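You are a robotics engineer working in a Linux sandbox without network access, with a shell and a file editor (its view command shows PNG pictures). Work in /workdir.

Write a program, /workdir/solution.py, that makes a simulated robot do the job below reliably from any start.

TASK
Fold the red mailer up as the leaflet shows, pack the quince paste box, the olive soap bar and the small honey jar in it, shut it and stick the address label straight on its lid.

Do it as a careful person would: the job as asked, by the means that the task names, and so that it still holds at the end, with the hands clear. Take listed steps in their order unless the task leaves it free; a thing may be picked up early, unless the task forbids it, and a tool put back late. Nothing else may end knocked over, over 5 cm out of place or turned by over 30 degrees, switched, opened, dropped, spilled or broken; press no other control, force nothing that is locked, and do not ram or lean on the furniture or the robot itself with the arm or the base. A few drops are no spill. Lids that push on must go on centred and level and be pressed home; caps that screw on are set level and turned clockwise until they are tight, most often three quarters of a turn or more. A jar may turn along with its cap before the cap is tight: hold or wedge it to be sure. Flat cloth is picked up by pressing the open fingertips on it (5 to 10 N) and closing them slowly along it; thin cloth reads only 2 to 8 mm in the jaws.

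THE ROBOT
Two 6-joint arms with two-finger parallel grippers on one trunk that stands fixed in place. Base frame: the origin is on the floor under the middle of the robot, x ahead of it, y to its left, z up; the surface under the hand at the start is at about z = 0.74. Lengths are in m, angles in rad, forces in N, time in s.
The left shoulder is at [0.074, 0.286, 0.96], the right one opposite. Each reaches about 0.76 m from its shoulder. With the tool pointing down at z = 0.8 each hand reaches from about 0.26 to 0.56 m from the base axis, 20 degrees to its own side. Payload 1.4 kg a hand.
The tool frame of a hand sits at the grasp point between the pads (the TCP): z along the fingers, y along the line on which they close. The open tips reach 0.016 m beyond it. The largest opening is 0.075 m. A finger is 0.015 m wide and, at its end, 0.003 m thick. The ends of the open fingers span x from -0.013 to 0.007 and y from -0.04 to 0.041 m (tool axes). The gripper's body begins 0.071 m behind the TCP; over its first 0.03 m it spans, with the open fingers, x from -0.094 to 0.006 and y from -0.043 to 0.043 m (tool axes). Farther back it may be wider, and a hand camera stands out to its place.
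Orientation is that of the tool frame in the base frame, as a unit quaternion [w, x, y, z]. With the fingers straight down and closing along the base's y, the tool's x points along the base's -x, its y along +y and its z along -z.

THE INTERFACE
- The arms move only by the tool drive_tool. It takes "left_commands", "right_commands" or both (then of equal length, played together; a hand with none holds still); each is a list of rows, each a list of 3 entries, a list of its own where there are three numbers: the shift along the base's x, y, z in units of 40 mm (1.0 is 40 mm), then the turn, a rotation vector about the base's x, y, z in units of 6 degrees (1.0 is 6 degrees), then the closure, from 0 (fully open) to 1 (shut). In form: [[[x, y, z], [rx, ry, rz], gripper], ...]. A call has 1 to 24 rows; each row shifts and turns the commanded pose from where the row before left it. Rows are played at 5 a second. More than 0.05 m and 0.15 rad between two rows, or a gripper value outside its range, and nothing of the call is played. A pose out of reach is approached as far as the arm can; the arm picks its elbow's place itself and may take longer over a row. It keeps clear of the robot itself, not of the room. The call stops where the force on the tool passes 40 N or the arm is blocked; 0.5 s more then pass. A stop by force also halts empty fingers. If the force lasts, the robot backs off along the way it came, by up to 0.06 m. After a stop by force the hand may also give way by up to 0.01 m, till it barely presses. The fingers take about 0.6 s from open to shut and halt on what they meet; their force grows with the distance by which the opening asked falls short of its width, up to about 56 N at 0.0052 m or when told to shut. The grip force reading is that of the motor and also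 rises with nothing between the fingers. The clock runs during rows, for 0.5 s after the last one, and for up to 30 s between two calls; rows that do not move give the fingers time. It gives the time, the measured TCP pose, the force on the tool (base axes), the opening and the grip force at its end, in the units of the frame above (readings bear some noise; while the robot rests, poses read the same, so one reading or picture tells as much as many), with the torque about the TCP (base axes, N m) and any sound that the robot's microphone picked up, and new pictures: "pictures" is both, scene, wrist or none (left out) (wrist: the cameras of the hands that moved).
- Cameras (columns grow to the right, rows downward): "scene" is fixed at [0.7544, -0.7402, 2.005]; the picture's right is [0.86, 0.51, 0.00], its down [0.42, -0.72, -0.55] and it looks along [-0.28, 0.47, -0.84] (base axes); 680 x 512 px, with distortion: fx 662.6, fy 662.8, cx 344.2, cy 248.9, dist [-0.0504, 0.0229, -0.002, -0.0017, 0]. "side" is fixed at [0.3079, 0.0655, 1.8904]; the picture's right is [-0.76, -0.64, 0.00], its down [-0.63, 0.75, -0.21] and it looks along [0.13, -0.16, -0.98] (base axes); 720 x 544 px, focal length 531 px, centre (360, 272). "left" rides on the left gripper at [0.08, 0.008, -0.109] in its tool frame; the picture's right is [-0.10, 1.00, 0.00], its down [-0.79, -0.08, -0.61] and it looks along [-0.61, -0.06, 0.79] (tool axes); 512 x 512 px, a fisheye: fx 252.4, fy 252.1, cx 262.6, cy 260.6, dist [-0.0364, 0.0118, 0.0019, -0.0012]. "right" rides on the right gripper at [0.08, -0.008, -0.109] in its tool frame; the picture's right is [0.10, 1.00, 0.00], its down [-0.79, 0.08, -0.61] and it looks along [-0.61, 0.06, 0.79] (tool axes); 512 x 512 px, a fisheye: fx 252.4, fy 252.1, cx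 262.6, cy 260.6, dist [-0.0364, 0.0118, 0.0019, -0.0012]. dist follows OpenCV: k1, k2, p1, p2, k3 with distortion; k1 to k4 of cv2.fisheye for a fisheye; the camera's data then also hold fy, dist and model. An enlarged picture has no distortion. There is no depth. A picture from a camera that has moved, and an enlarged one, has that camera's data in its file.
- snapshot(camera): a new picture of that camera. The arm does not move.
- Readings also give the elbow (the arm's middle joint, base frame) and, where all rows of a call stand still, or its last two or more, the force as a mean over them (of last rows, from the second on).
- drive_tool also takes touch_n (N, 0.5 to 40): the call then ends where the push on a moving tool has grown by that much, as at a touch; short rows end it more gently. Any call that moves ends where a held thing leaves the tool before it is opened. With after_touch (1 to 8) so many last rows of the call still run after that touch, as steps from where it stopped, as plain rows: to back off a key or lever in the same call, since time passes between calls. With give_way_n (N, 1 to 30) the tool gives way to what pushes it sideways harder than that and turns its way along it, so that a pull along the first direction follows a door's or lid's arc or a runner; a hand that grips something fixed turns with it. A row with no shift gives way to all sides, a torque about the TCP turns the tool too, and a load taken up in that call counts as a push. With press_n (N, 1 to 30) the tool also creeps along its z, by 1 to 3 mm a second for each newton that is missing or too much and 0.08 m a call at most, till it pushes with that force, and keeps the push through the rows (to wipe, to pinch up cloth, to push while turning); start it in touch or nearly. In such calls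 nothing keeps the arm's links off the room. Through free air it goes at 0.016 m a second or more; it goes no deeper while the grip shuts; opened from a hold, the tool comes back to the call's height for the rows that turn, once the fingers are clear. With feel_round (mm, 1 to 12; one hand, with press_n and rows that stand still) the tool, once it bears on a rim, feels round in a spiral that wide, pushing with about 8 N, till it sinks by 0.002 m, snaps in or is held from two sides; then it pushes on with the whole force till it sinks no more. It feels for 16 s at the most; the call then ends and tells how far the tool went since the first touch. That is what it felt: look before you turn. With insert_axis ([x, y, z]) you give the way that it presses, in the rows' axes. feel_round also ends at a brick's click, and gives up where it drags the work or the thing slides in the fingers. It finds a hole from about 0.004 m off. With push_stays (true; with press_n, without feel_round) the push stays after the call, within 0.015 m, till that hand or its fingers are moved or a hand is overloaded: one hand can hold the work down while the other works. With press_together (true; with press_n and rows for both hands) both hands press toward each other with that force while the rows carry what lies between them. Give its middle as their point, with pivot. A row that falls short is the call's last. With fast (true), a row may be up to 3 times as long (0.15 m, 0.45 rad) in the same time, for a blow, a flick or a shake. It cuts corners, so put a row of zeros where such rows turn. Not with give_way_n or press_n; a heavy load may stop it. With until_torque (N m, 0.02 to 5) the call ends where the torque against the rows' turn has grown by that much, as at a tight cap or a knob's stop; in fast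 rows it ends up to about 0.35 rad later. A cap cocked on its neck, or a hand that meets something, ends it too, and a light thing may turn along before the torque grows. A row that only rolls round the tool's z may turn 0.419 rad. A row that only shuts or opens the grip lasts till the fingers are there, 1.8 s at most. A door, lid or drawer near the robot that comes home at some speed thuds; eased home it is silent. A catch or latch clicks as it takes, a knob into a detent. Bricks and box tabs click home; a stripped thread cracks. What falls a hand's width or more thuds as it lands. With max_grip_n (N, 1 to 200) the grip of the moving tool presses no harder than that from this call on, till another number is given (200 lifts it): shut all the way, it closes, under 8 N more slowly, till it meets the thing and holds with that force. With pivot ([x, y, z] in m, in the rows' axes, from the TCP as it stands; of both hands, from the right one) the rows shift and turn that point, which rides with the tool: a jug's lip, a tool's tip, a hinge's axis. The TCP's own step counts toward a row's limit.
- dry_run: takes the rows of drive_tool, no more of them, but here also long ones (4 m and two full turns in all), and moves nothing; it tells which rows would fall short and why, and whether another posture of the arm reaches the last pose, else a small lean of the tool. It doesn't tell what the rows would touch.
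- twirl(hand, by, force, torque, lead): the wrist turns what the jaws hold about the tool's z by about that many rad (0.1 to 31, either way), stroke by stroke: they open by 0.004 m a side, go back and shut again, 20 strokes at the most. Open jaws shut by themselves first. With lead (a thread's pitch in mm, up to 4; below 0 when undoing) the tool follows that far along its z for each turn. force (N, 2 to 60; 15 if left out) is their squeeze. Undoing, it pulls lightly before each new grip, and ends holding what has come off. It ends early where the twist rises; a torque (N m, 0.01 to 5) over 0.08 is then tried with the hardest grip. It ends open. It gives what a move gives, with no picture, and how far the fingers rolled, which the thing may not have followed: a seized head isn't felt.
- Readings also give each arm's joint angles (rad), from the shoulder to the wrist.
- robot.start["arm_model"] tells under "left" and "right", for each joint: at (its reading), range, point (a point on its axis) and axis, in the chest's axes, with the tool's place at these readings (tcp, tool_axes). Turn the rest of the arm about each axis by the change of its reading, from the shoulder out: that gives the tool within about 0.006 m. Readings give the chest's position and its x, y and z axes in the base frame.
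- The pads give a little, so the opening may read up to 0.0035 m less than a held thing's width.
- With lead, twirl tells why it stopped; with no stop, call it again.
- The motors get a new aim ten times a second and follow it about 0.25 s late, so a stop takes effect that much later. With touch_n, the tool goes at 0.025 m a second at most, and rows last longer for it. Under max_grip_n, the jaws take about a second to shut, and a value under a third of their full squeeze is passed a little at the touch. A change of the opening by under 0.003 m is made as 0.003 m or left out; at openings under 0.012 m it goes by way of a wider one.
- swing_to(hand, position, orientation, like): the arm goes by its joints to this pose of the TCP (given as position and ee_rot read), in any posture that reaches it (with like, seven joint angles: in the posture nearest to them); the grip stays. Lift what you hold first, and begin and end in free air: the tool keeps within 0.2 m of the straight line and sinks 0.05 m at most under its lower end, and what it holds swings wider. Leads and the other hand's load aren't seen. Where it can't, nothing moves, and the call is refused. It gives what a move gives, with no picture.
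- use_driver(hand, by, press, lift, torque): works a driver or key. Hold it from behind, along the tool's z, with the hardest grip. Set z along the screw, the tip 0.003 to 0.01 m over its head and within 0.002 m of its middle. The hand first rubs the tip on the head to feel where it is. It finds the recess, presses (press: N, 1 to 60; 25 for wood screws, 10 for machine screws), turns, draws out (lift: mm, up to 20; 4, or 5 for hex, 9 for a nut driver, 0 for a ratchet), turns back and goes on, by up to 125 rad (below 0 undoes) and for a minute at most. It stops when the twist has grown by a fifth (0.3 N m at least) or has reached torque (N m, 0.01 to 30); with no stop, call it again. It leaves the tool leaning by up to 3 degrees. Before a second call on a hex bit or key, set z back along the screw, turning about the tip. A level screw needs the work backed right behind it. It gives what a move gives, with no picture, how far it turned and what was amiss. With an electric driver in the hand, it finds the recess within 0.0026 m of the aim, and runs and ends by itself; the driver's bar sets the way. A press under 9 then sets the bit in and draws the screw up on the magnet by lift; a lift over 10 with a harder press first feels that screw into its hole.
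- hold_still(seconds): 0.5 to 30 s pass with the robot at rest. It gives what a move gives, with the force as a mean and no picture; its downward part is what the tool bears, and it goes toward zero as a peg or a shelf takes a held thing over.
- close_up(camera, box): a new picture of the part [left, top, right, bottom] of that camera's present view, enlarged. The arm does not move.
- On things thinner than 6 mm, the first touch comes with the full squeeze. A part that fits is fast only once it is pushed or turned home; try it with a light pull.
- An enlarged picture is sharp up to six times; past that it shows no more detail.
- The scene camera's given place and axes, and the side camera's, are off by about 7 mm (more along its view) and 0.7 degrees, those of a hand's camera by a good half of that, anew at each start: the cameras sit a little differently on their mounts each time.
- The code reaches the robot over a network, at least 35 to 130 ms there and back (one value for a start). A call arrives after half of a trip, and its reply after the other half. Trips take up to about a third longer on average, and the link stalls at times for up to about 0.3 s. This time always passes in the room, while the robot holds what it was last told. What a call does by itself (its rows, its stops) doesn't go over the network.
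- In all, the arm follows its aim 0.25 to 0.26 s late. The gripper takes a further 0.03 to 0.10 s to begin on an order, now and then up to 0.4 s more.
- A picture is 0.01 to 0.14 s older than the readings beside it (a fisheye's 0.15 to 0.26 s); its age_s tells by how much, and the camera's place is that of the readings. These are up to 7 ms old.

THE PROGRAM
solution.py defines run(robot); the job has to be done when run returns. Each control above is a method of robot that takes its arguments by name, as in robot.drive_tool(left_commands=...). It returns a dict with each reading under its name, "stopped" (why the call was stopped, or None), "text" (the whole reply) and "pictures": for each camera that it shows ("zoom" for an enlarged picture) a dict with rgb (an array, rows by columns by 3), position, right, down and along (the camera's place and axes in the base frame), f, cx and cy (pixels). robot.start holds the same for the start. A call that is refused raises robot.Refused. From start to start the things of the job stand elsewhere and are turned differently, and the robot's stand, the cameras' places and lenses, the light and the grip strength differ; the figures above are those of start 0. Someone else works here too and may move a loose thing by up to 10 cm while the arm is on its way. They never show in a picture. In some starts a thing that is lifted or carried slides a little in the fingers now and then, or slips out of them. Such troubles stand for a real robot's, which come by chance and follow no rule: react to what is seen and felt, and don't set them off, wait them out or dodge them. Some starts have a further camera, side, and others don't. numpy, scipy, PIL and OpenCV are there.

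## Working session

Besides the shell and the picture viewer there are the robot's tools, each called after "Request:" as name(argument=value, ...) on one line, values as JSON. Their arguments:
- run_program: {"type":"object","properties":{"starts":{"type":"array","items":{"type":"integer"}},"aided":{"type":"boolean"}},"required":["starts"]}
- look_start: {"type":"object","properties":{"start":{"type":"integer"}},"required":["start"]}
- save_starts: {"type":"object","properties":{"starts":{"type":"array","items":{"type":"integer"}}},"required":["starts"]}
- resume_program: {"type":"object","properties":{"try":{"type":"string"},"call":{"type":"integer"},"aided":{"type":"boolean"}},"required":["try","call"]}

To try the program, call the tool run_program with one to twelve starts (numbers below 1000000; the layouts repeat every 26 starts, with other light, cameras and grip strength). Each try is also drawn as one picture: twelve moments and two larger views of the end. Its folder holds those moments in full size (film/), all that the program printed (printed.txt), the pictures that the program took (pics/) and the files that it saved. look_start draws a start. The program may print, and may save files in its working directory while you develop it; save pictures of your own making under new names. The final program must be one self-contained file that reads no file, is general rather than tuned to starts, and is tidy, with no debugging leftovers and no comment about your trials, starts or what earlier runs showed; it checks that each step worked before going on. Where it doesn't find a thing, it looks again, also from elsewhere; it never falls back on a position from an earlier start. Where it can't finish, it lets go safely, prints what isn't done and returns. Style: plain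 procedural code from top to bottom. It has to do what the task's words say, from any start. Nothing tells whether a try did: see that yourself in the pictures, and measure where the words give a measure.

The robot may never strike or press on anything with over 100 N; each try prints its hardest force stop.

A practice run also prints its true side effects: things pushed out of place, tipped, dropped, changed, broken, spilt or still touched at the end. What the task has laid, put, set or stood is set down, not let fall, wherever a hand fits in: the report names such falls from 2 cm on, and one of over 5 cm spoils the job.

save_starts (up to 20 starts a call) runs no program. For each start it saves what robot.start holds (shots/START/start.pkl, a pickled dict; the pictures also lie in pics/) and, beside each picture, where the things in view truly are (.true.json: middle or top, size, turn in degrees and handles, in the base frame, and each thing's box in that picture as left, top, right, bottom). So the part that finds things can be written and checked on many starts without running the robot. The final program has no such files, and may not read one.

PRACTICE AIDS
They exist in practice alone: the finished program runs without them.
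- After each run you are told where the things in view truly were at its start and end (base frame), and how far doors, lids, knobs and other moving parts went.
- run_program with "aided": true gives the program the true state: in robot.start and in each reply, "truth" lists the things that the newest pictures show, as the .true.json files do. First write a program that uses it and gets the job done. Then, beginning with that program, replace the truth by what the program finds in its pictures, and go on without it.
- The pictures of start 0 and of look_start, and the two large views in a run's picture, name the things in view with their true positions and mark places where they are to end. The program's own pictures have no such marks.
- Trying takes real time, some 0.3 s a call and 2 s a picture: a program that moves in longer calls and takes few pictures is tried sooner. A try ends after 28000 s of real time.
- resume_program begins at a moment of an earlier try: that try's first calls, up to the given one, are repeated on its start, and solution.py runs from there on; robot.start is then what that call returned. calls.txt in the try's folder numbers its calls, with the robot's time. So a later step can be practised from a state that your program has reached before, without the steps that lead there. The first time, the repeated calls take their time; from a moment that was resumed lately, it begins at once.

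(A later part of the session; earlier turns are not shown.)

View /workdir/pics/ov0.png

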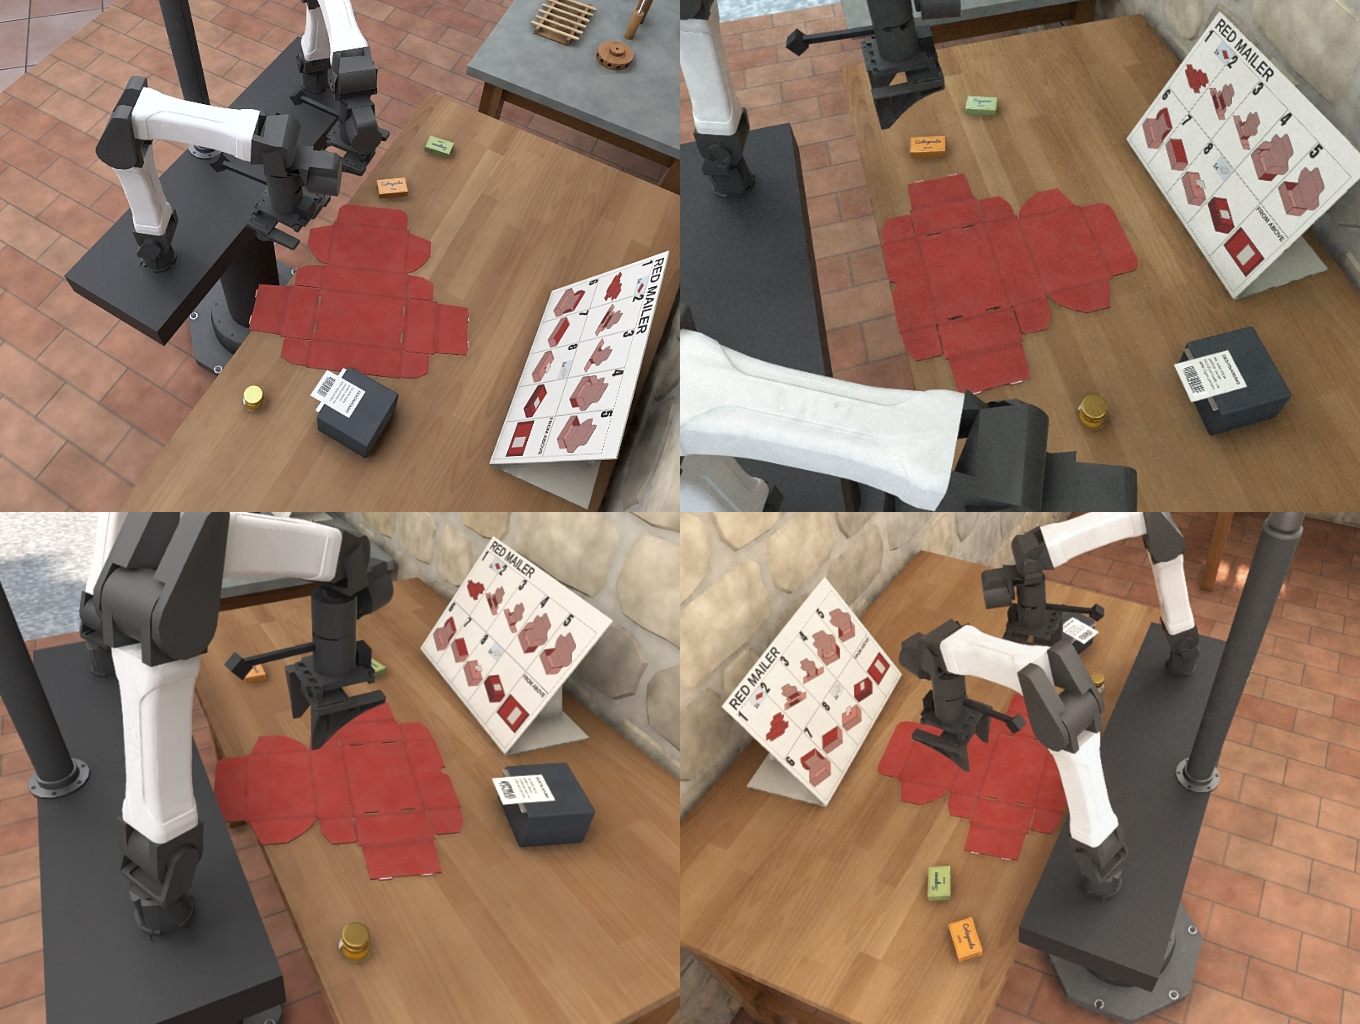

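View /workdir/pics/ov4.png

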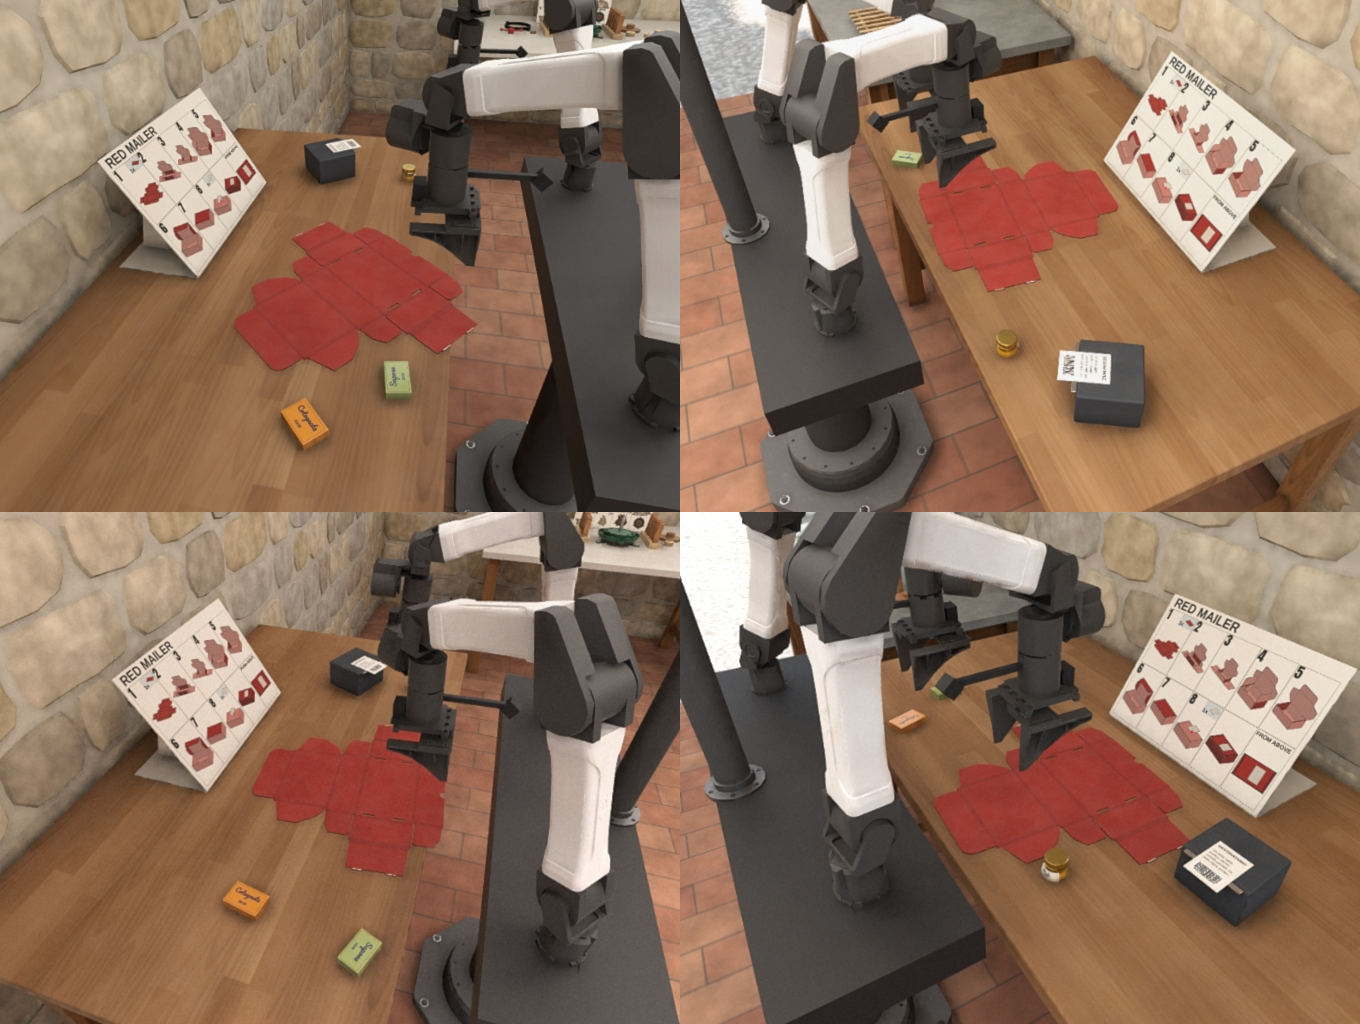

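View /workdir/pics/ov8.png

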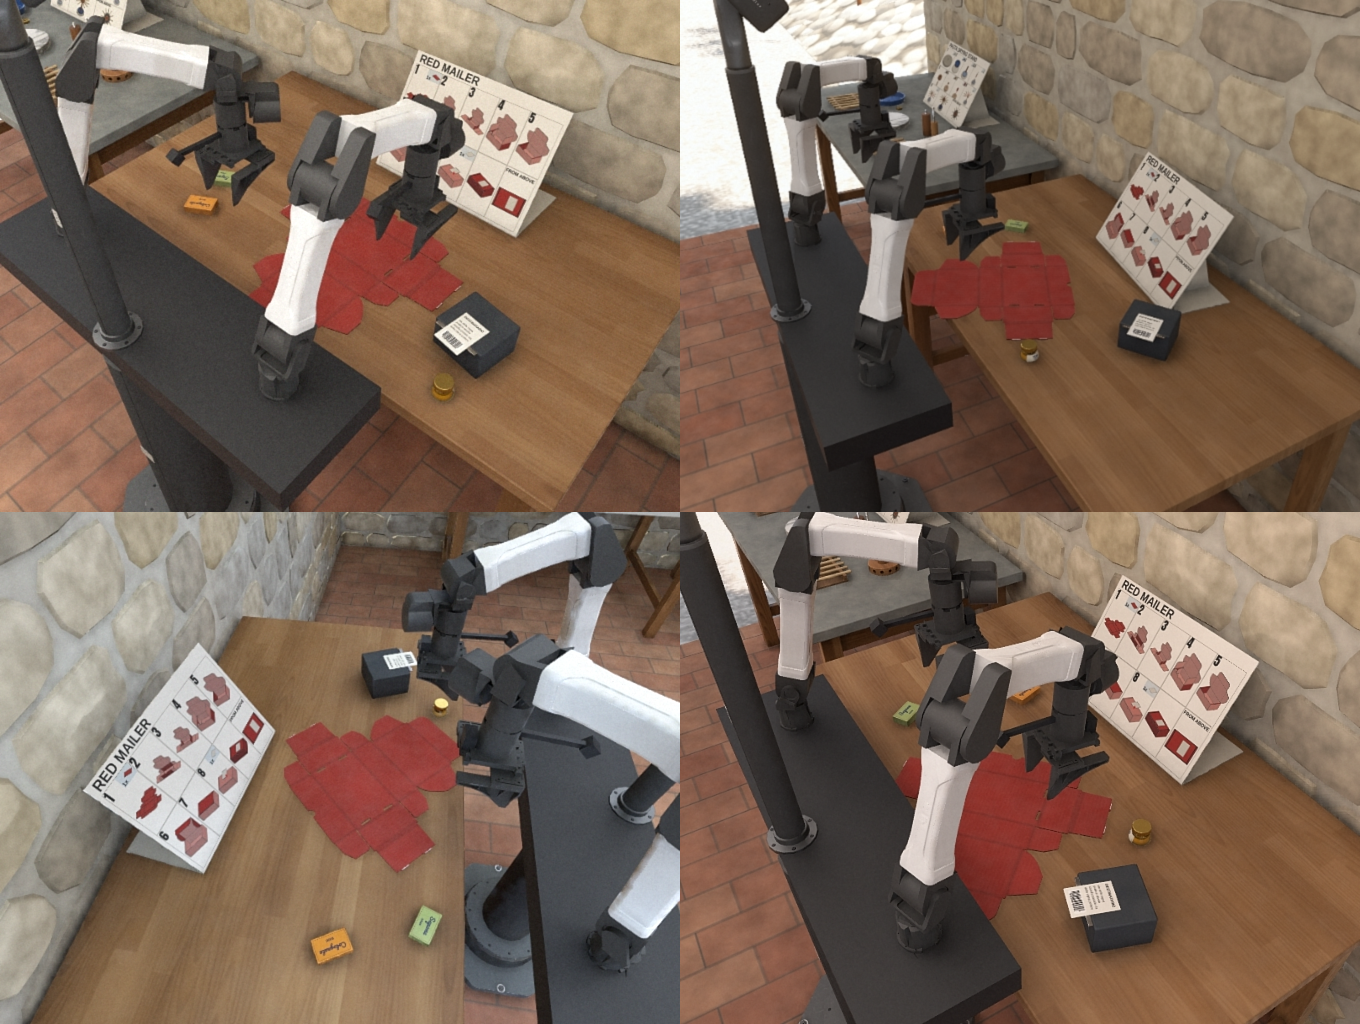

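View /workdir/pics/ov12.png

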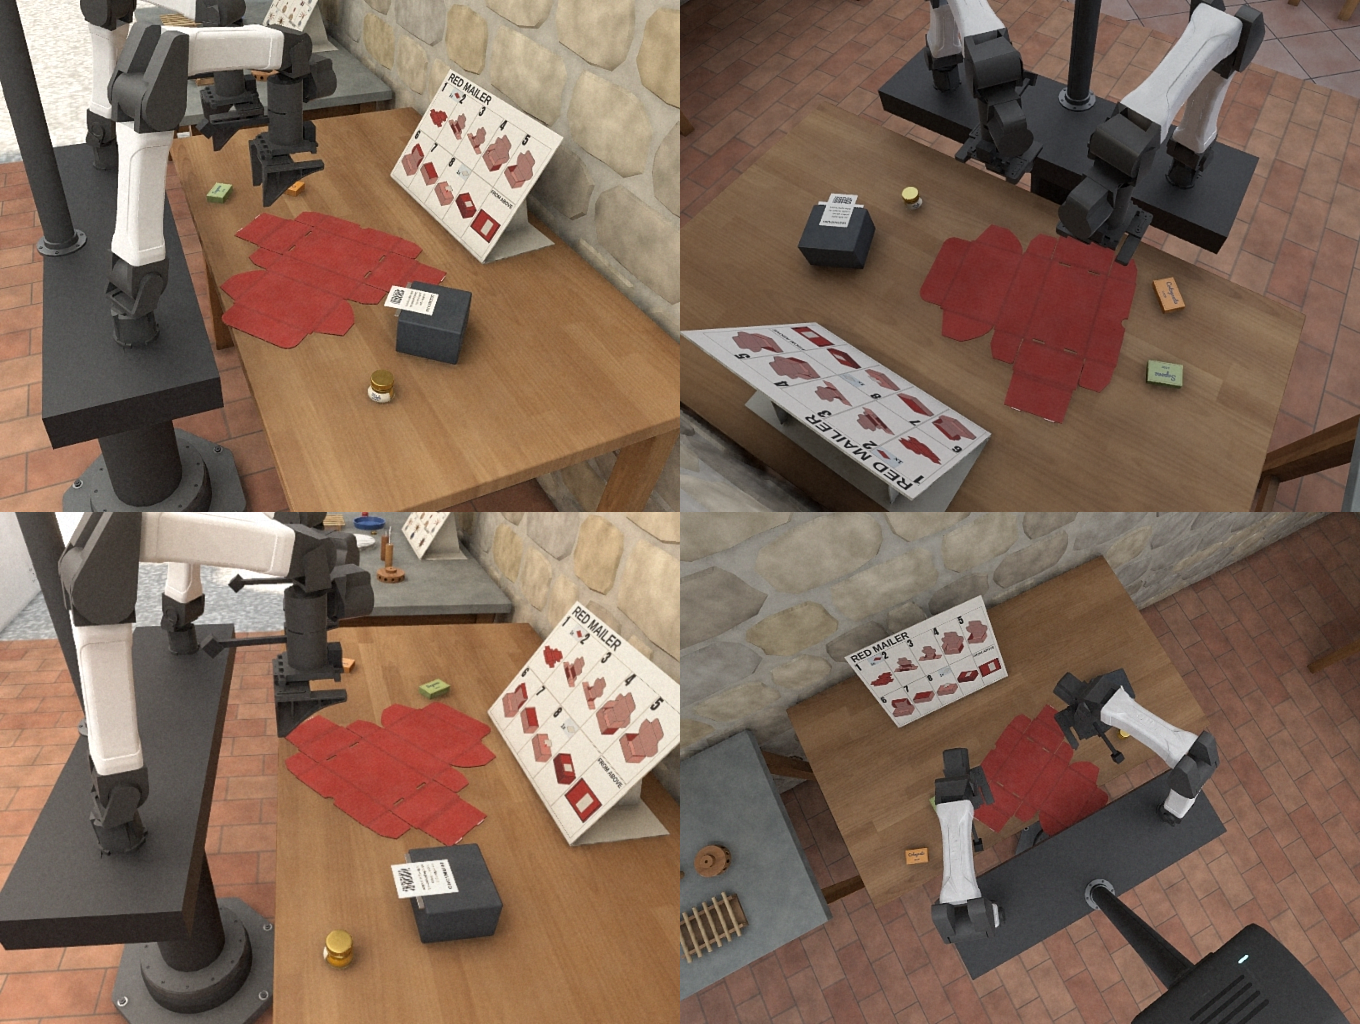

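View /workdir/pics/ov16.png

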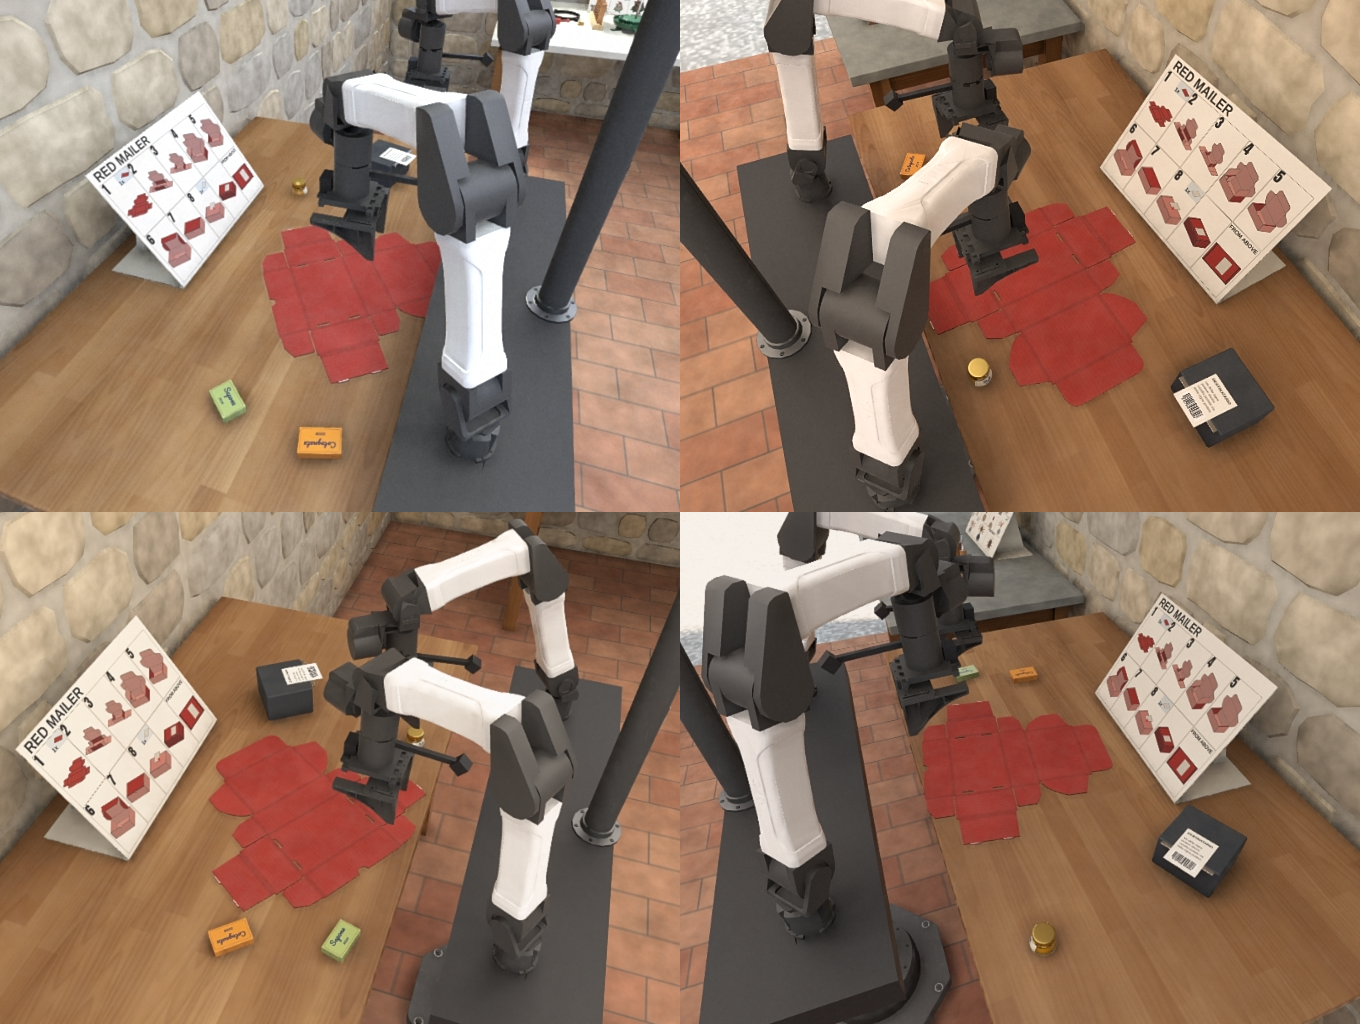

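```bash
cd /workdir; cat > geo.py <<'EOF'
import pickle, json, numpy as np, glob, collections
P=collections.defaultdict(list)
for s in range(20):
    T={}
    for f in glob.glob(f'shots/{s}/pics/*.true.json'):
        j=json.load(open(f))
        for t in j['things']: T[t['name']]=t
    m=T['red mailer']; c=np.array(m['centre']); a=np.radians(m['yaw'])
    # refine yaw
    R=np.array([[np.cos(a),-np.sin(a),0],[np.sin(a),np.cos(a),0],[0,0,1]])
    if s<3: print(len(T), [len(json.load(open(f))['things']) for f in glob.glob(f'shots/{s}/pics/*.true.json')])
    for n,t in T.items():
        if 'moves' in t:
            h=t.get('handles',[[np.nan]*3])[0]
            P[n].append(np.r_[R.T@(t['centre']-c),R.T@(t['pivot']-c),R.T@np.array(t['axis']),R.T@(h-c),t['shut_open']])
np.set_printoptions(precision=1,suppress=True,linewidth=200)
for n in sorted(P):
    a=np.array(P[n]); m=a.mean(0)
    print(f'{n:32s}',len(a),'c',m[:3]*1000,'piv',m[3:6]*1000,'ax',m[6:9],'h',m[9:12]*1000,m[12:],'sd',a.std(0)[:2]*1000)
d=pickle.load(open('shots/1/start.pkl','rb')); print(d.keys())
for s in range(20):
    d=pickle.load(open(f'shots/{s}/start.pkl','rb'))
    for c in ('side','scene'):
        p=d['pictures'][c]; print(s,c,p['position'],np.round(p['along'],2).tolist(),p['f'],p['rgb'].shape,p.get('dist'),end=' | ')
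    print()
EOF
python3 geo.py | sed 's/  */ /g'; which gcc g++ cc clang; python3 -c "import matplotlib" ; python3 -c "import mujoco"; python3 -c "import numba"
```

```text
16 [16, 16, 16, 16]
16 [16, 16, 16, 16]
16 [16, 16, 16, 16]
red mailer back wall 17 c [ 0.1 93.3 0. ] piv [ 0.1 61.6 0. ] ax [ 1. -0. 0.] h [nan nan nan] [90. 0.] sd [0.7 0.4]
red mailer front wall 10 c [ -0.2 -92.6 0. ] piv [ -0.2 -61.3 0. ] ax [-1. 0. 0.] h [nan nan nan] [90. 0.] sd [0.7 0.4]
red mailer left back ear 15 c [-122.2 92.1 0. ] piv [-94.7 94. 0. ] ax [0. 1. 0.] h [-144.2 88.3 0. ] [90. 0.] sd [0.7 0.7]
red mailer left front ear 12 c [-122.8 -91.4 0. ] piv [-95.2 -93.4 0. ] ax [0. 1. 0.] h [-144.8 -87.4 0. ] [90. 0.] sd [0.4 0.7]
red mailer left inner wall 14 c [-199.1 0.8 0. ] piv [-168.1 0.7 0. ] ax [0. 1. 0.] h [-222.3 0.7 0. ] [90. 0.] sd [0.4 1.2]
red mailer left lid wing 12 c [-110.2 185.7 0. ] piv [-86.7 183. 0. ] ax [0. 1. 0.] h [-132.8 198.7 0. ] [90. 0.] sd [1.2 0.6]
red mailer left outer wall 15 c [-130. 0.4 0. ] piv [-98.4 0.4 0. ] ax [0. 1. 0.] h [nan nan nan] [90. 0.] sd [0.5 0.7]
red mailer left wall top 14 c [-164.9 0.5 0. ] piv [-161.4 0.7 0. ] ax [0. 1. 0.] h [nan nan nan] [90. 0.] sd [0.4 0.9]
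red mailer lid 11 c [ 0.5 184.6 0. ] piv [ 0.5 124.7 0. ] ax [ 1. -0. 0.] h [nan nan nan] [90. 0.] sd [1. 0.2]
red mailer right back ear 10 c [122.5 91.6 0. ] piv [95.1 93.7 0. ] ax [-0. -1. 0.] h [144.6 87.4 0. ] [90. 0.] sd [0.7 0.6]
red mailer right front ear 12 c [122.3 -91.8 0. ] piv [ 94.7 -93.8 0. ] ax [-0. -1. 0.] h [144.2 -87.9 0. ] [90. 0.] sd [0.5 0.8]
red mailer right inner wall 11 c [199.1 -0.4 0. ] piv [168. -0.4 0. ] ax [-0. -1. 0.] h [222.4 -0.6 0. ] [90. 0.] sd [0.5 1. ]
red mailer right lid wing 11 c [111. 185.1 0. ] piv [ 87.6 182.8 0. ] ax [-0. -1. 0.] h [133.5 198. 0. ] [90. 0.] sd [1.1 0.5]
red mailer right outer wall 13 c [129.7 0.1 0. ] piv [98.4 0. 0. ] ax [-0. -1. 0.] h [nan nan nan] [90. 0.] sd [0.3 0.8]
red mailer right wall top 11 c [164.9 -0.2 0. ] piv [161. -0.4 0. ] ax [-0. -1. 0.] h [nan nan nan] [90. 0.] sd [0.3 0.9]
red mailer tuck flap 8 c [ 0.9 272.3 0. ] piv [ 0.8 244.2 0. ] ax [ 1. -0. 0.] h [ 0.7 292.1 0. ] [90. 0.] sd [1.7 0.3]
dict_keys(['stopped', 'text', 'time_s', 'left_position', 'left_ee_rot', 'left_ft_force', 'left_torque', 'left_gripper_width', 'left_grasp_force', 'left_joint angles', 'left_elbow', 'right_position', 'right_ee_rot', 'right_ft_force', 'right_torque', 'right_gripper_width', 'right_grasp_force', 'right_joint angles', 'right_elbow', 'chest position', 'chest axes', 'pictures', 'arm_model'])
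0 side [0.3 0.1 1.9] [0.13, -0.16, -0.98] 530.8 (544, 720, 3) None | 0 scene [ 0.8 -0.7 2. ] [-0.28, 0.47, -0.84] 662.6 (512, 680, 3) [-0.1 0. -0. -0. 0. ] | 
1 side [ 0.5 -0. 1.9] [-0.06, 0.08, -0.99] 513.3 (544, 720, 3) None | 1 scene [ 0.3 -0.6 1.6] [0.19, 0.6, -0.78] 643.3 (512, 680, 3) [-0.1 0. -0. -0. 0. ] | 
2 side [0.2 0.3 1.9] [0.13, -0.29, -0.95] 551.7 (544, 720, 3) None | 2 scene [ 0.1 -0.7 1.4] [0.3, 0.69, -0.66] 563.4 (512, 680, 3) [-0.1 0. -0. -0. 0. ] | 
3 side [ 0.2 -0.3 1.8] [0.04, 0.23, -0.97] 435.3 (544, 720, 3) None | 3 scene [-0. 0.9 1.9] [0.24, -0.59, -0.77] 655.8 (512, 680, 3) [-0.1 0. -0. -0. 0. ] | 
4 side [ 0.1 -0.4 2.1] [0.32, 0.2, -0.93] 747.3 (544, 720, 3) None | 4 scene [0.4 0.7 1.4] [0.16, -0.79, -0.59] 476.6 (512, 680, 3) [-0.1 0. -0. -0. 0. ] | 
5 side [ 0.1 -0.2 2.2] [0.19, 0.07, -0.98] 708.5 (544, 720, 3) None | 5 scene [ 0.1 -1.1 1.7] [0.3, 0.67, -0.68] 662.6 (512, 680, 3) [-0.1 0. -0. -0. 0. ] | 
6 side [ 0.1 -0.2 2.2] [0.2, 0.11, -0.97] 722.2 (544, 720, 3) None | 6 scene [0.3 0.7 1.5] [0.23, -0.72, -0.66] 457.6 (512, 680, 3) [-0.1 0. -0. -0. 0. ] | 
7 side [0.3 0.1 1.8] [0.15, -0.27, -0.95] 493.0 (544, 720, 3) None | 7 scene [-0. -0.8 1.4] [0.42, 0.69, -0.59] 519.0 (512, 680, 3) [-0.1 0. -0. -0. 0. ] | 
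8 side [0.2 0.2 1.8] [0.12, -0.33, -0.94] 525.6 (544, 720, 3) None | 8 scene [-0.3 -0.8 1.8] [0.55, 0.46, -0.69] 662.6 (512, 680, 3) [-0.1 0. -0. -0. 0. ] | 
9 side [0.4 0.1 1.9] [0.07, -0.06, -1.0] 455.2 (544, 720, 3) None | 9 scene [-0.2 -1.3 1.8] [0.39, 0.76, -0.52] 662.6 (512, 680, 3) [-0.1 0. -0. -0. 0. ] | 
10 side [0.1 0.2 2.1] [0.26, -0.16, -0.95] 747.3 (544, 720, 3) None | 10 scene [0.5 0.5 1.6] [0.09, -0.6, -0.79] 426.6 (512, 680, 3) [-0.1 0. -0. -0. 0. ] | 
11 side [0. 0.2 2.1] [0.26, -0.24, -0.93] 747.3 (544, 720, 3) None | 11 scene [-0.1 -0.9 1.7] [0.39, 0.62, -0.68] 662.6 (512, 680, 3) [-0.1 0. -0. -0. 0. ] | 
12 side [0.3 0.2 1.8] [0.18, -0.27, -0.95] 523.1 (544, 720, 3) None | 12 scene [ 0.1 -1.1 1.6] [0.29, 0.77, -0.57] 662.6 (512, 680, 3) [-0.1 0. -0. -0. 0. ] | 
13 side [ 0.3 -0.1 1.8] [0.14, 0.1, -0.98] 589.5 (544, 720, 3) None | 13 scene [0.8 0.3 1.7] [-0.47, -0.27, -0.84] 495.4 (512, 680, 3) [-0.1 0. -0. -0. 0. ] | 
14 side [ 0.3 -0.1 1.9] [0.03, 0.01, -1.0] 380.8 (544, 720, 3) None | 14 scene [ 0.3 -0.9 1.4] [0.06, 0.78, -0.63] 542.8 (512, 680, 3) [-0.1 0. -0. -0. 0. ] | 
15 side [0. 1.1 1.6] [0.29, -0.74, -0.6] 747.3 (544, 720, 3) None | 15 scene [0.3 0.1 1.9] [0.13, -0.07, -0.99] 340.6 (512, 680, 3) [-0.1 0. -0. -0. 0. ] | 
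16 side [ 0.2 -0.1 1.9] [0.18, -0.02, -0.98] 587.2 (544, 720, 3) None | 16 scene [0.1 0.7 1.5] [0.24, -0.71, -0.66] 472.8 (512, 680, 3) [-0.1 0. -0. -0. 0. ] | 
17 side [0.2 0.1 1.8] [0.06, -0.08, -0.99] 382.3 (544, 720, 3) None | 17 scene [ 0.2 -0.5 1.7] [0.24, 0.53, -0.81] 529.3 (512, 680, 3) [-0.1 0. -0. -0. 0. ] | 
18 side [ 0.3 -0.2 1.8] [0.22, 0.15, -0.96] 608.6 (544, 720, 3) None | 18 scene [0.2 0.9 1.8] [0.22, -0.66, -0.72] 662.6 (512, 680, 3) [-0.1 0. -0. -0. 0. ] | 
19 side [ 0.1 -0.1 2.2] [0.22, 0.05, -0.97] 739.9 (544, 720, 3) None | 19 scene [ 0.2 -0.7 1.5] [0.26, 0.68, -0.68] 476.0 (512, 680, 3) [-0.1 0. -0. -0. 0. ] | which: no gcc in (/usr/local/sbin:/usr/local/bin:/usr/sbin:/usr/bin:/sbin:/bin)
which: no g++ in (/usr/local/sbin:/usr/local/bin:/usr/sbin:/usr/bin:/sbin:/bin)
which: no cc in (/usr/local/sbin:/usr/local/bin:/usr/sbin:/usr/bin:/sbin:/bin)
which: no clang in (/usr/local/sbin:/usr/local/bin:/usr/sbin:/usr/bin:/sbin:/bin)
Traceback (most recent call last):
  File "<string>", line 1, in <module>
    import matplotlib
ModuleNotFoundError: No module named 'matplotlib'
Traceback (most recent call last):
  File "<string>", line 1, in <module>
    import numba
ModuleNotFoundError: No module named 'numba'
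```

```bash
mkdir -p /workdir/dev; cd /workdir; cat > dev/kin.py <<'EOF'
import numpy as np
from scipy.spatial.transform import Rotation as Rot
def rotv(v): return Rot.from_rotvec(v).as_matrix()
def quat2R(q): return Rot.from_quat([q[1],q[2],q[3],q[0]]).as_matrix()
def R2quat(R):
    q=Rot.from_matrix(R).as_quat(); return [float(q[3]),float(q[0]),float(q[1]),float(q[2])]
def rod(a,t):
    K=np.array([[0,-a[2],a[1]],[a[2],0,-a[0]],[-a[1],a[0],0]])
    return np.eye(3)+np.sin(t)*K+(1-np.cos(t))*K@K
J=[0,1,3,4,5,6]
class Arm:
    def __init__(s,start,h):
        m=start['arm_model'][h]; c=np.array(start['chest position'])
        s.at=np.array(m['at'])[J]; s.lo,s.hi=np.array(m['range'])[J].T
        s.pt=np.array(m['point'])[J]+c; s.ax=np.array(m['axis'])[J]; s.ax/=np.linalg.norm(s.ax,axis=1)[:,None]
        s.tcp=np.array(m['tcp'])+c; u,_,v=np.linalg.svd(np.array(m['tool_axes']).T); s.R=u@v
    def fk(s,q):
        R=np.eye(3); t=np.zeros(3); P=[];A=[]
        for i in range(6):
            P.append(R@s.pt[i]+t); A.append(R@s.ax[i])
            r=rod(s.ax[i],q[i]-s.at[i]); t=t+R@(s.pt[i]-r@s.pt[i]); R=R@r
        return R@s.tcp+t,R@s.R,np.array(P),np.array(A)
    def ik(s,p,R,q0=None,it=60):
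        q=(s.at if q0 is None else q0).copy()
        for k in range(it):
            pp,RR,P,A=s.fk(q)
            e=np.r_[p-pp,0.2*Rot.from_matrix(R@RR.T).as_rotvec()]
            if np.linalg.norm(e)<2e-4: break
            Jm=np.vstack([np.cross(A,pp-P).T,0.2*A.T])
            dq=Jm.T@np.linalg.solve(Jm@Jm.T+1e-4*np.eye(6),e)
            q=np.clip(q+dq*min(1,0.4/np.abs(dq).max()),s.lo,s.hi)
        return q,np.linalg.norm(e)
EOF
cat > dev/t1.py <<'EOF'
import pickle,sys; sys.path.insert(0,'dev')
from kin import *
np.set_printoptions(precision=3,suppress=True,linewidth=200)
d0=pickle.load(open('shots/0/start.pkl','rb'))
for h in ('left','right'):
    a=Arm(d0,h)
    for s in (2,4,9):
        d=pickle.load(open(f'shots/{s}/start.pkl','rb'))
        p,R,P,A=a.fk(np.array(d[h+'_joint angles'])[J]); print(h,s,p-d[h+'_position'],Rot.from_matrix(R@quat2R(d[h+'_ee_rot']).T).as_rotvec())
    p,R,P,A=a.fk(np.array([0,0,np.pi/2,np.pi/2,np.pi/2,0])); print(p,R,P,A,sep='\n')
a=Arm(d0,'right')
D=np.diag([-1.,1,-1])
print('rows y, cols x .15...75')
for yaw in (0,90,-90):
  print('yaw',yaw)
  for y in np.arange(0.3,-0.6,-0.1):
    s=''
    for x in np.arange(0.15,0.8,0.04):
        q,e=a.ik(np.array([x,y,0.76]),rotv([0,0,np.radians(yaw)])@D); s+='#' if e<1e-3 else '.'
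    print(f'{y:5.2f}',s)
EOF
python3 dev/t1.py
cat > dev/rect.py <<'EOF'
import json,cv2,numpy as np
j=json.load(open('runs/002_start0/pics/009_zoom.json')); im=cv2.imread('runs/002_start0/pics/009_zoom.png')
a=np.radians(23.6); c=np.array([0.453,-0.154])
xs=np.arange(-250,250,0.5)/1000; ys=np.arange(320,-140,-0.5)/1000
X,Y=np.meshgrid(xs,ys); P=np.stack([c[0]+np.cos(a)*X-np.sin(a)*Y,c[1]+np.sin(a)*X+np.cos(a)*Y,0*X+0.743],-1)-j['position']
z=P@j['along']; u=P@j['right']/z*j['f']+j['cx']; v=P@j['down']/z*j['f']+j['cy']
cv2.imwrite('pics/rect.png',cv2.remap(im,u.astype('f4'),v.astype('f4'),cv2.INTER_CUBIC))
EOF
python3 dev/rect.py
```

```text
left 2 [-0. -0. -0.] [-0.001  0.003  0.   ]
left 4 [-0.001 -0.     0.   ] [ 0.    -0.001  0.   ]
left 9 [ 0.  0. -0.] [ 0.001 -0.     0.001]
[0.281 0.3   1.044]
[[-1. -0. -0.]
 [-0.  1. -0.]
 [ 0. -0. -1.]]
[[0.06  0.3   0.919]
 [0.08  0.3   0.96 ]
 [0.08  0.3   1.224]
 [0.325 0.3   1.284]
 [0.364 0.3   1.21 ]
 [0.325 0.3   1.175]]
[[ 0.  0. -1.]
 [ 0.  1.  0.]
 [ 0.  1. -0.]
 [ 0.  1. -0.]
 [ 1. -0. -0.]
 [ 0.  0.  1.]]
right 2 [-0.  0.  0.] [ 0.    -0.001  0.001]
right 4 [ 0. -0.  0.] [-0.002  0.     0.001]
right 9 [-0. -0.  0.] [ 0.    -0.001 -0.001]
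[ 0.281 -0.3    1.044]
[[-1. -0.  0.]
 [-0.  1.  0.]
 [-0.  0. -1.]]
[[ 0.06  -0.3    0.919]
 [ 0.08  -0.3    0.96 ]
 [ 0.08  -0.3    1.224]
 [ 0.325 -0.3    1.284]
 [ 0.364 -0.3    1.21 ]
 [ 0.325 -0.3    1.175]]
[[ 0.  0.  1.]
 [-0.  1.  0.]
 [-0.  1. -0.]
 [-0.  1. -0.]
 [-1. -0. -0.]
 [ 0.  0. -1.]]
rows y, cols x .15...75
yaw 0
 0.30 .................
 0.20 ##...............
 0.10 ######...........
-0.00 ########.........
-0.10 ##########.......
-0.20 ##########.......
-0.30 ###########......
-0.40 ##########.......
-0.50 ##########.......
yaw 90
 0.30 .................
 0.20 .................
 0.10 ######...........
-0.00 #########........
-0.10 ##########.......
-0.20 ###########......
-0.30 ############.....
-0.40 .###########.....
-0.50 .....######......
yaw -90
 0.30 .................
 0.20 .................
 0.10 .................
-0.00 .................
-0.10 ......#####......
-0.20 .###########.....
-0.30 ############.....
-0.40 ###########......
-0.50 ##########.......
```

View /workdir/pics/rect.png

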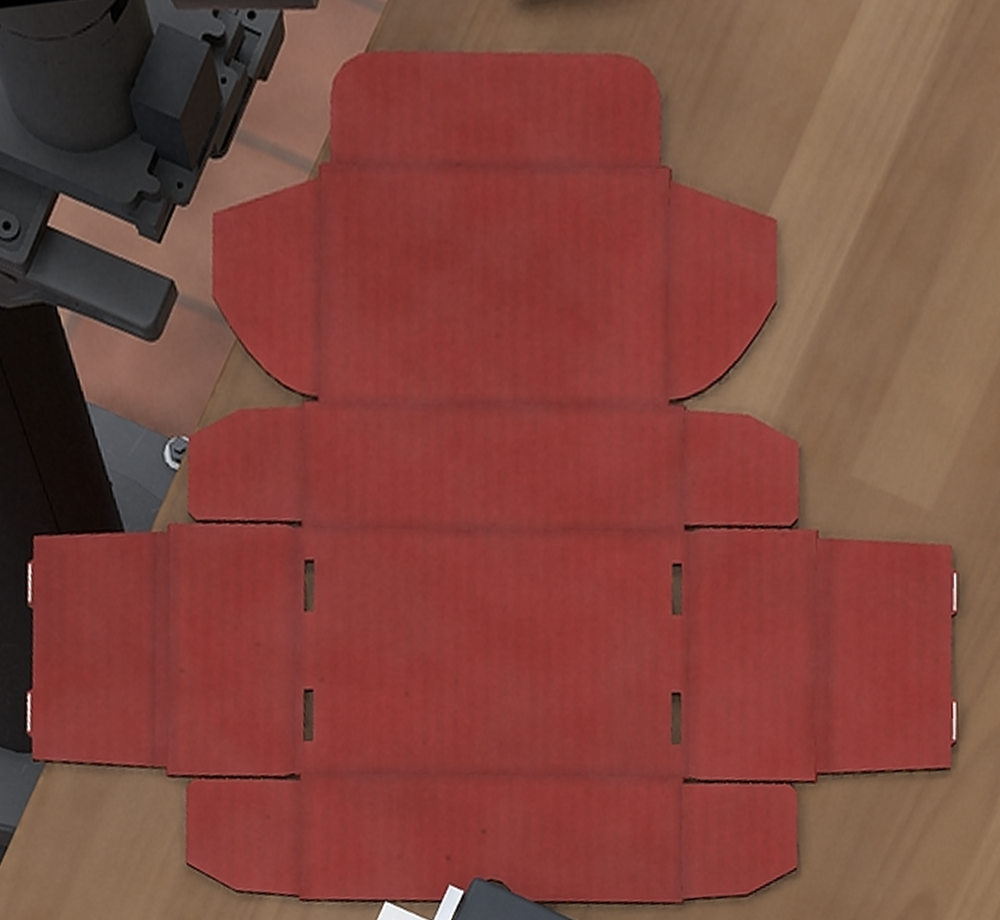

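```bash
cd /workdir; cat > solution.py <<'EOF'
import numpy as np, pickle, sys, time
sys.path.insert(0,'/workdir/dev')
from kin import *
np.set_printoptions(precision=4,suppress=True,linewidth=200)
D=np.diag([-1.,1,-1])
def run(robot):
    S=robot.start
    cmd={h:[np.array(S[h+'_position']),quat2R(S[h+'_ee_rot']),0.] for h in('left','right')}
    def show(r,h,tag=''):
        print(tag,h,'t',r['time_s'],'err',np.array(r[h+'_position'])-cmd[h][0],np.degrees(Rot.from_matrix(quat2R(r[h+'_ee_rot'])@cmd[h][1].T).as_rotvec()).round(1),'F',r[h+'_ft_force'],'w',r[h+'_gripper_width'],r['stopped'])
    def go(h,p,R,g,n=None,**k):
        p0,R0,g0=cmd[h]; d=np.array(p)-p0; w=Rot.from_matrix(R@R0.T).as_rotvec()
        n=n or int(max(1,np.ceil(max(np.linalg.norm(d)/0.03,np.linalg.norm(w)/0.12))))
        r=robot.drive_tool(**{h+'_commands':[[list(d/n/0.04),list(np.degrees(w)/n/6),g]]*n},**k)
        cmd[h]=[np.array(p),R,g]; show(r,h); return r
    def zoom(cam,p,half):
        c=S['pictures'][cam]; v=np.array(p)-c['position']; z=v@c['along']; u=v@c['right']/z*c['f']+c['cx']; w=v@c['down']/z*c['f']+c['cy']; hw=half/z*c['f']
        robot.close_up(camera=cam,box=[int(u-hw*1.33),int(w-hw),int(u+hw*1.33),int(w+hw)])
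    t=time.time()
    r=go('left',[0.25,0.35,1.0],D,0)
    print(r['text'])
    go('right',[0.35,-0.1,0.9],D,0)
    for i in range(3): go('right',[0.35,-0.1,0.9],D,0)
    go('right',[0.35,-0.1,0.89],D,0)
    go('right',[0.35,-0.1,0.888],D,0)
    go('right',[0.35,-0.1,0.886],D,0)
    go('right',[0.352,-0.1,0.886],D,0)
    go('right',[0.354,-0.1,0.886],D,0)
    go('right',[0.356,-0.1,0.886],D,0)
    go('right',[0.354,-0.1,0.886],D,0)
    go('right',[0.352,-0.1,0.886],D,0)
    go('right',[0.35,-0.1,0.886],D,0)
    go('right',[0.35,-0.1,0.9],D,0,pictures='wrist')
    go('right',[0.35,-0.1,0.9],D,1,n=4,pictures='wrist')
    print('real',time.time()-t)
    # horizontal tool seen from above
    H=rotv([0,-np.pi/2,0])@D
    go('right',[0.5,-0.15,1.1],rotv([0,-np.pi/4,0])@D,1)
    r=go('right',[0.58,-0.15,1.2],H,1)
    c=np.array([0.5,-0.15,1.2])
    zoom('side',c,0.12)
    r=go('right',[0.58,-0.15,1.2],H,0,n=4)
    zoom('side',c,0.12)
    r=go('right',[0.58,-0.15,1.2],rotv([np.pi/2,0,0])@H,0)
    zoom('side',c,0.12)
    r=go('right',[0.58,-0.15,1.2],rotv([np.pi/2,0,0])@H,1,n=4)
    zoom('side',c,0.12)
    zoom('scene',c,0.12)
    print('real',time.time()-t)
EOF
```

```text
(no output)
```

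Request:
run_program(starts=[0])

```text
start 0: the program ran to its end; ended at 29 s after 26 calls; force stops 0; side effects: none; picture: runs/003_start0/film.png
truly, at the start (base frame, m): red mailer middle [0.453, -0.154, 0.741], turned 24.0 degrees; quince paste box middle [0.344, 0.191, 0.749], turned 38.0 degrees; red mailer inside top [0.452, -0.15, 0.743], turned 24.0 degrees; olive soap bar middle [0.383, 0.371, 0.749], turned -172.0 degrees; small honey jar middle [0.367, -0.42, 0.759], turned -92.0 degrees; address label middle [0.514, -0.346, 0.815], turned -90.0 degrees; red mailer left lid wing middle [0.278, -0.028, 0.741], turned to 0.0 degrees (shut 90.0, open 0.0); red mailer tuck flap middle [0.344, 0.096, 0.741], turned to -0.0 degrees (shut 90.0, open 0.0); red mailer lid middle [0.379, 0.015, 0.741], turned to -0.0 degrees (shut 90.0, open 0.0); red mailer left wall top middle [0.302, -0.22, 0.741], turned to 0.0 degrees (shut 90.0, open 0.0); red mailer left inner wall middle [0.271, -0.233, 0.741], turned to -0.0 degrees (shut 90.0, open 0.0); red mailer left back ear middle [0.304, -0.119, 0.741], turned to 0.0 degrees (shut 90.0, open 0.0); red mailer left outer wall middle [0.334, -0.206, 0.741], turned to -0.0 degrees (shut 90.0, open 0.0); red mailer back wall middle [0.416, -0.068, 0.741], turned to -0.0 degrees (shut 90.0, open 0.0); red mailer right lid wing middle [0.48, 0.061, 0.741], turned to 0.0 degrees (shut 90.0, open 0.0); red mailer left front ear middle [0.378, -0.287, 0.741], turned to -0.0 degrees (shut 90.0, open 0.0)
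truly, at the end (base frame, m): red mailer middle [0.453, -0.154, 0.741], turned 24.0 degrees; quince paste box middle [0.344, 0.191, 0.749], turned 38.0 degrees; red mailer inside top [0.452, -0.15, 0.743], turned 24.0 degrees; olive soap bar middle [0.383, 0.371, 0.749], turned -172.0 degrees; small honey jar middle [0.367, -0.42, 0.759], turned -92.0 degrees; address label middle [0.514, -0.346, 0.815], turned -90.0 degrees; red mailer tuck flap middle [0.344, 0.096, 0.741], turned to -0.0 degrees (shut 90.0, open 0.0); red mailer lid middle [0.379, 0.015, 0.741], turned to -0.0 degrees (shut 90.0, open 0.0)
truly, parts that move: red mailer left lid wing turns from 90 (shut) to 0 (open) degrees: 0 at the start, 0 to 0 on the way, 0 at the end; red mailer tuck flap turns from 90 (shut) to 0 (open) degrees: -0 at the start, -0 to -0 on the way, -0 at the end; red mailer lid turns from 90 (shut) to 0 (open) degrees: -0 at the start, -0 to -0 on the way, -0 at the end; red mailer left wall top turns from 90 (shut) to 0 (open) degrees: 0 at the start, 0 to 0 on the way, 0 at the end; red mailer left inner wall turns from 90 (shut) to 0 (open) degrees: -0 at the start, -0 to -0 on the way, -0 at the end; red mailer left back ear turns from 90 (shut) to 0 (open) degrees: 0 at the start, 0 to 0 on the way, 0 at the end; red mailer left outer wall turns from 90 (shut) to 0 (open) degrees: -0 at the start, -0 to -0 on the way, -0 at the end; red mailer back wall turns from 90 (shut) to 0 (open) degrees: -0 at the start, -0 to -0 on the way, -0 at the end
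6, 0.06]
left_gripper_width: 0.075
left_grasp_force: 0.0
left_joint angles: [-0.209, -0.119, 0.0, 1.881, 1.388, 1.587, -0.175]
left_elbow: [0.049, 0.298, 1.2219]
right_position: [0.2764, -0.1876, 1.009]
right_ee_rot: [-0.003, -0.003, 1.0, 0.006]
right_ft_force: [-0.3, 0.1, 0.6]
right_torque: [0.0, 0.0, 0.03]
right_gripper_width: 0.075
right_grasp_force: 0.1
right_joint angles: [0.4, 0.047, 0.0, 1.662, 1.431, 1.557, 0.394]
right_elbow: [0.0899, -0.287, 1.224]
left joints allow a turn about the tool's z of: [1.92, -2.443]
chest position: [-0.0001, -0.0001, 0.96]
chest axes: [[1.0, 0.0, 0.0], [0.0, 1.0, 0.0], [0.0, 0.0, 1.0]]
 right t 4.7 err [-0.0064 -0.007   0.0025] [-0.1  1.4  0.5] F [-5.3, -4.1, -1.2] w 0.075 None
 right t 5.4 err [-0.0045 -0.0058  0.003 ] [0.1 0.9 0.2] F [-6.3, -4.6, -0.7] w 0.075 None
 right t 6.2 err [-0.0045 -0.0057  0.003 ] [0.1 0.9 0.2] F [-6.1, -5.5, -1.5] w 0.075 None
 right t 7.1 err [-0.0044 -0.0056  0.003 ] [0.1 0.9 0.2] F [-7.2, -5.9, -0.6] w 0.075 None
 right t 7.8 err [ 0.0011 -0.002   0.0106] [ 0.8 -0.3  0.1] F [0.1, -2.3, 3.4] w 0.075 None
 right t 8.7 err [ 0.0035 -0.0005  0.0118] [ 1.1 -0.7  0.1] F [0.4, -1.5, 3.0] w 0.075 None
 right t 9.4 err [0.0041 0.0002 0.0109] [ 1.1 -0.7  0.1] F [1.8, -0.6, 3.5] w 0.075 None
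 right t 10.3 err [0.0021 0.0002 0.0095] [ 1.  -0.6  0.1] F [-0.2, -1.4, 2.7] w 0.075 None
 right t 11.0 err [-0.0003 -0.0001  0.0077] [ 0.8 -0.3  0.1] F [-3.1, -3.7, -0.3] w 0.075 None
 right t 11.8 err [-0.0028 -0.0005  0.0057] [0.6 0.  0.1] F [-3.8, -3.6, 0.0] w 0.075 None
 right t 12.6 err [-0.0009 -0.0004  0.0054] [0.6 0.1 0.1] F [-1.6, -2.1, 1.2] w 0.075 None
 right t 13.5 err [ 0.001  -0.0003  0.0054] [0.6 0.1 0.1] F [0.1, -0.9, 1.1] w 0.075 None
 right t 14.3 err [ 0.0024 -0.0004  0.0048] [0.6 0.1 0.1] F [2.7, 0.4, 2.5] w 0.075 None
 right t 15.1 err [-0.0011 -0.0026 -0.0082] [0.  1.  0.1] F [-1.4, -2.7, -3.8] w 0.075 None
 right t 17.1 err [-0.0017 -0.0029 -0.0074] [0.  1.1 0.1] F [-2.5, -3.1, -3.1] w 0.0 None
real 13.193880319595337
 right t 19.5 err [-0.0056  0.0052 -0.0209] [ 0.3  3.6 -0. ] F [-0.6, 0.6, -4.2] w 0.0 None
 right t 21.5 err [ 0.0005  0.0074 -0.0128] [0.3 2.9 1. ] F [6.7, 3.6, 4.7] w 0.0 None
 right t 23.6 err [ 0.0025  0.0074 -0.0042] [0.3 0.6 1. ] F [5.4, 2.6, 4.1] w 0.0748 None
 right t 27.1 err [ 0.0049  0.0038 -0.0122] [-2.7  1.7 -0.4] F [6.7, 3.0, 2.5] w 0.0748 None
 right t 29.0 err [ 0.0049  0.0039 -0.0097] [-0.9  1.4 -0.2] F [6.5, 3.8, 2.1] w 0.0 None
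real 23.945125102996826
```

```bash
cd /workdir; ls runs/003_start0/pics/*.png; cat > dev/mont.py <<'EOF'
import sys,cv2,numpy as np
# usage: mont.py out cols width files...
out,cols,w=sys.argv[1],int(sys.argv[2]),int(sys.argv[3]); ims=[]
for f in sys.argv[4:]:
    im=cv2.imread(f); im=cv2.resize(im,(w,int(im.shape[0]*w/im.shape[1])),interpolation=cv2.INTER_AREA)
    cv2.putText(im,f.split('/')[-1][:-4],(3,14),0,0.5,(0,255,255),1); ims.append(im)
H=max(i.shape[0] for i in ims); ims=[np.pad(i,((0,H-i.shape[0]),(0,0),(0,0))) for i in ims]
while len(ims)%cols: ims.append(ims[0]*0)
cv2.imwrite(out,np.vstack([np.hstack(ims[i:i+cols]) for i in range(0,len(ims),cols)]))
EOF
python3 dev/mont.py pics/m.png 2 720 $(ls runs/003_start0/pics/*zoom.png | head -4); python3 dev/mont.py pics/m2.png 3 512 runs/003_start0/pics/0[1-9]*right.png $(ls runs/003_start0/pics/*zoom.png | tail -1)
```

```text
runs/003_start0/pics/000_left.png
runs/003_start0/pics/000_right.png
runs/003_start0/pics/000_scene.png
runs/003_start0/pics/000_side.png
runs/003_start0/pics/017_right.png
runs/003_start0/pics/018_right.png
runs/003_start0/pics/022_zoom.png
runs/003_start0/pics/025_zoom.png
runs/003_start0/pics/027_zoom.png
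runs/003_start0/pics/030_zoom.png
runs/003_start0/pics/031_zoom.png
```

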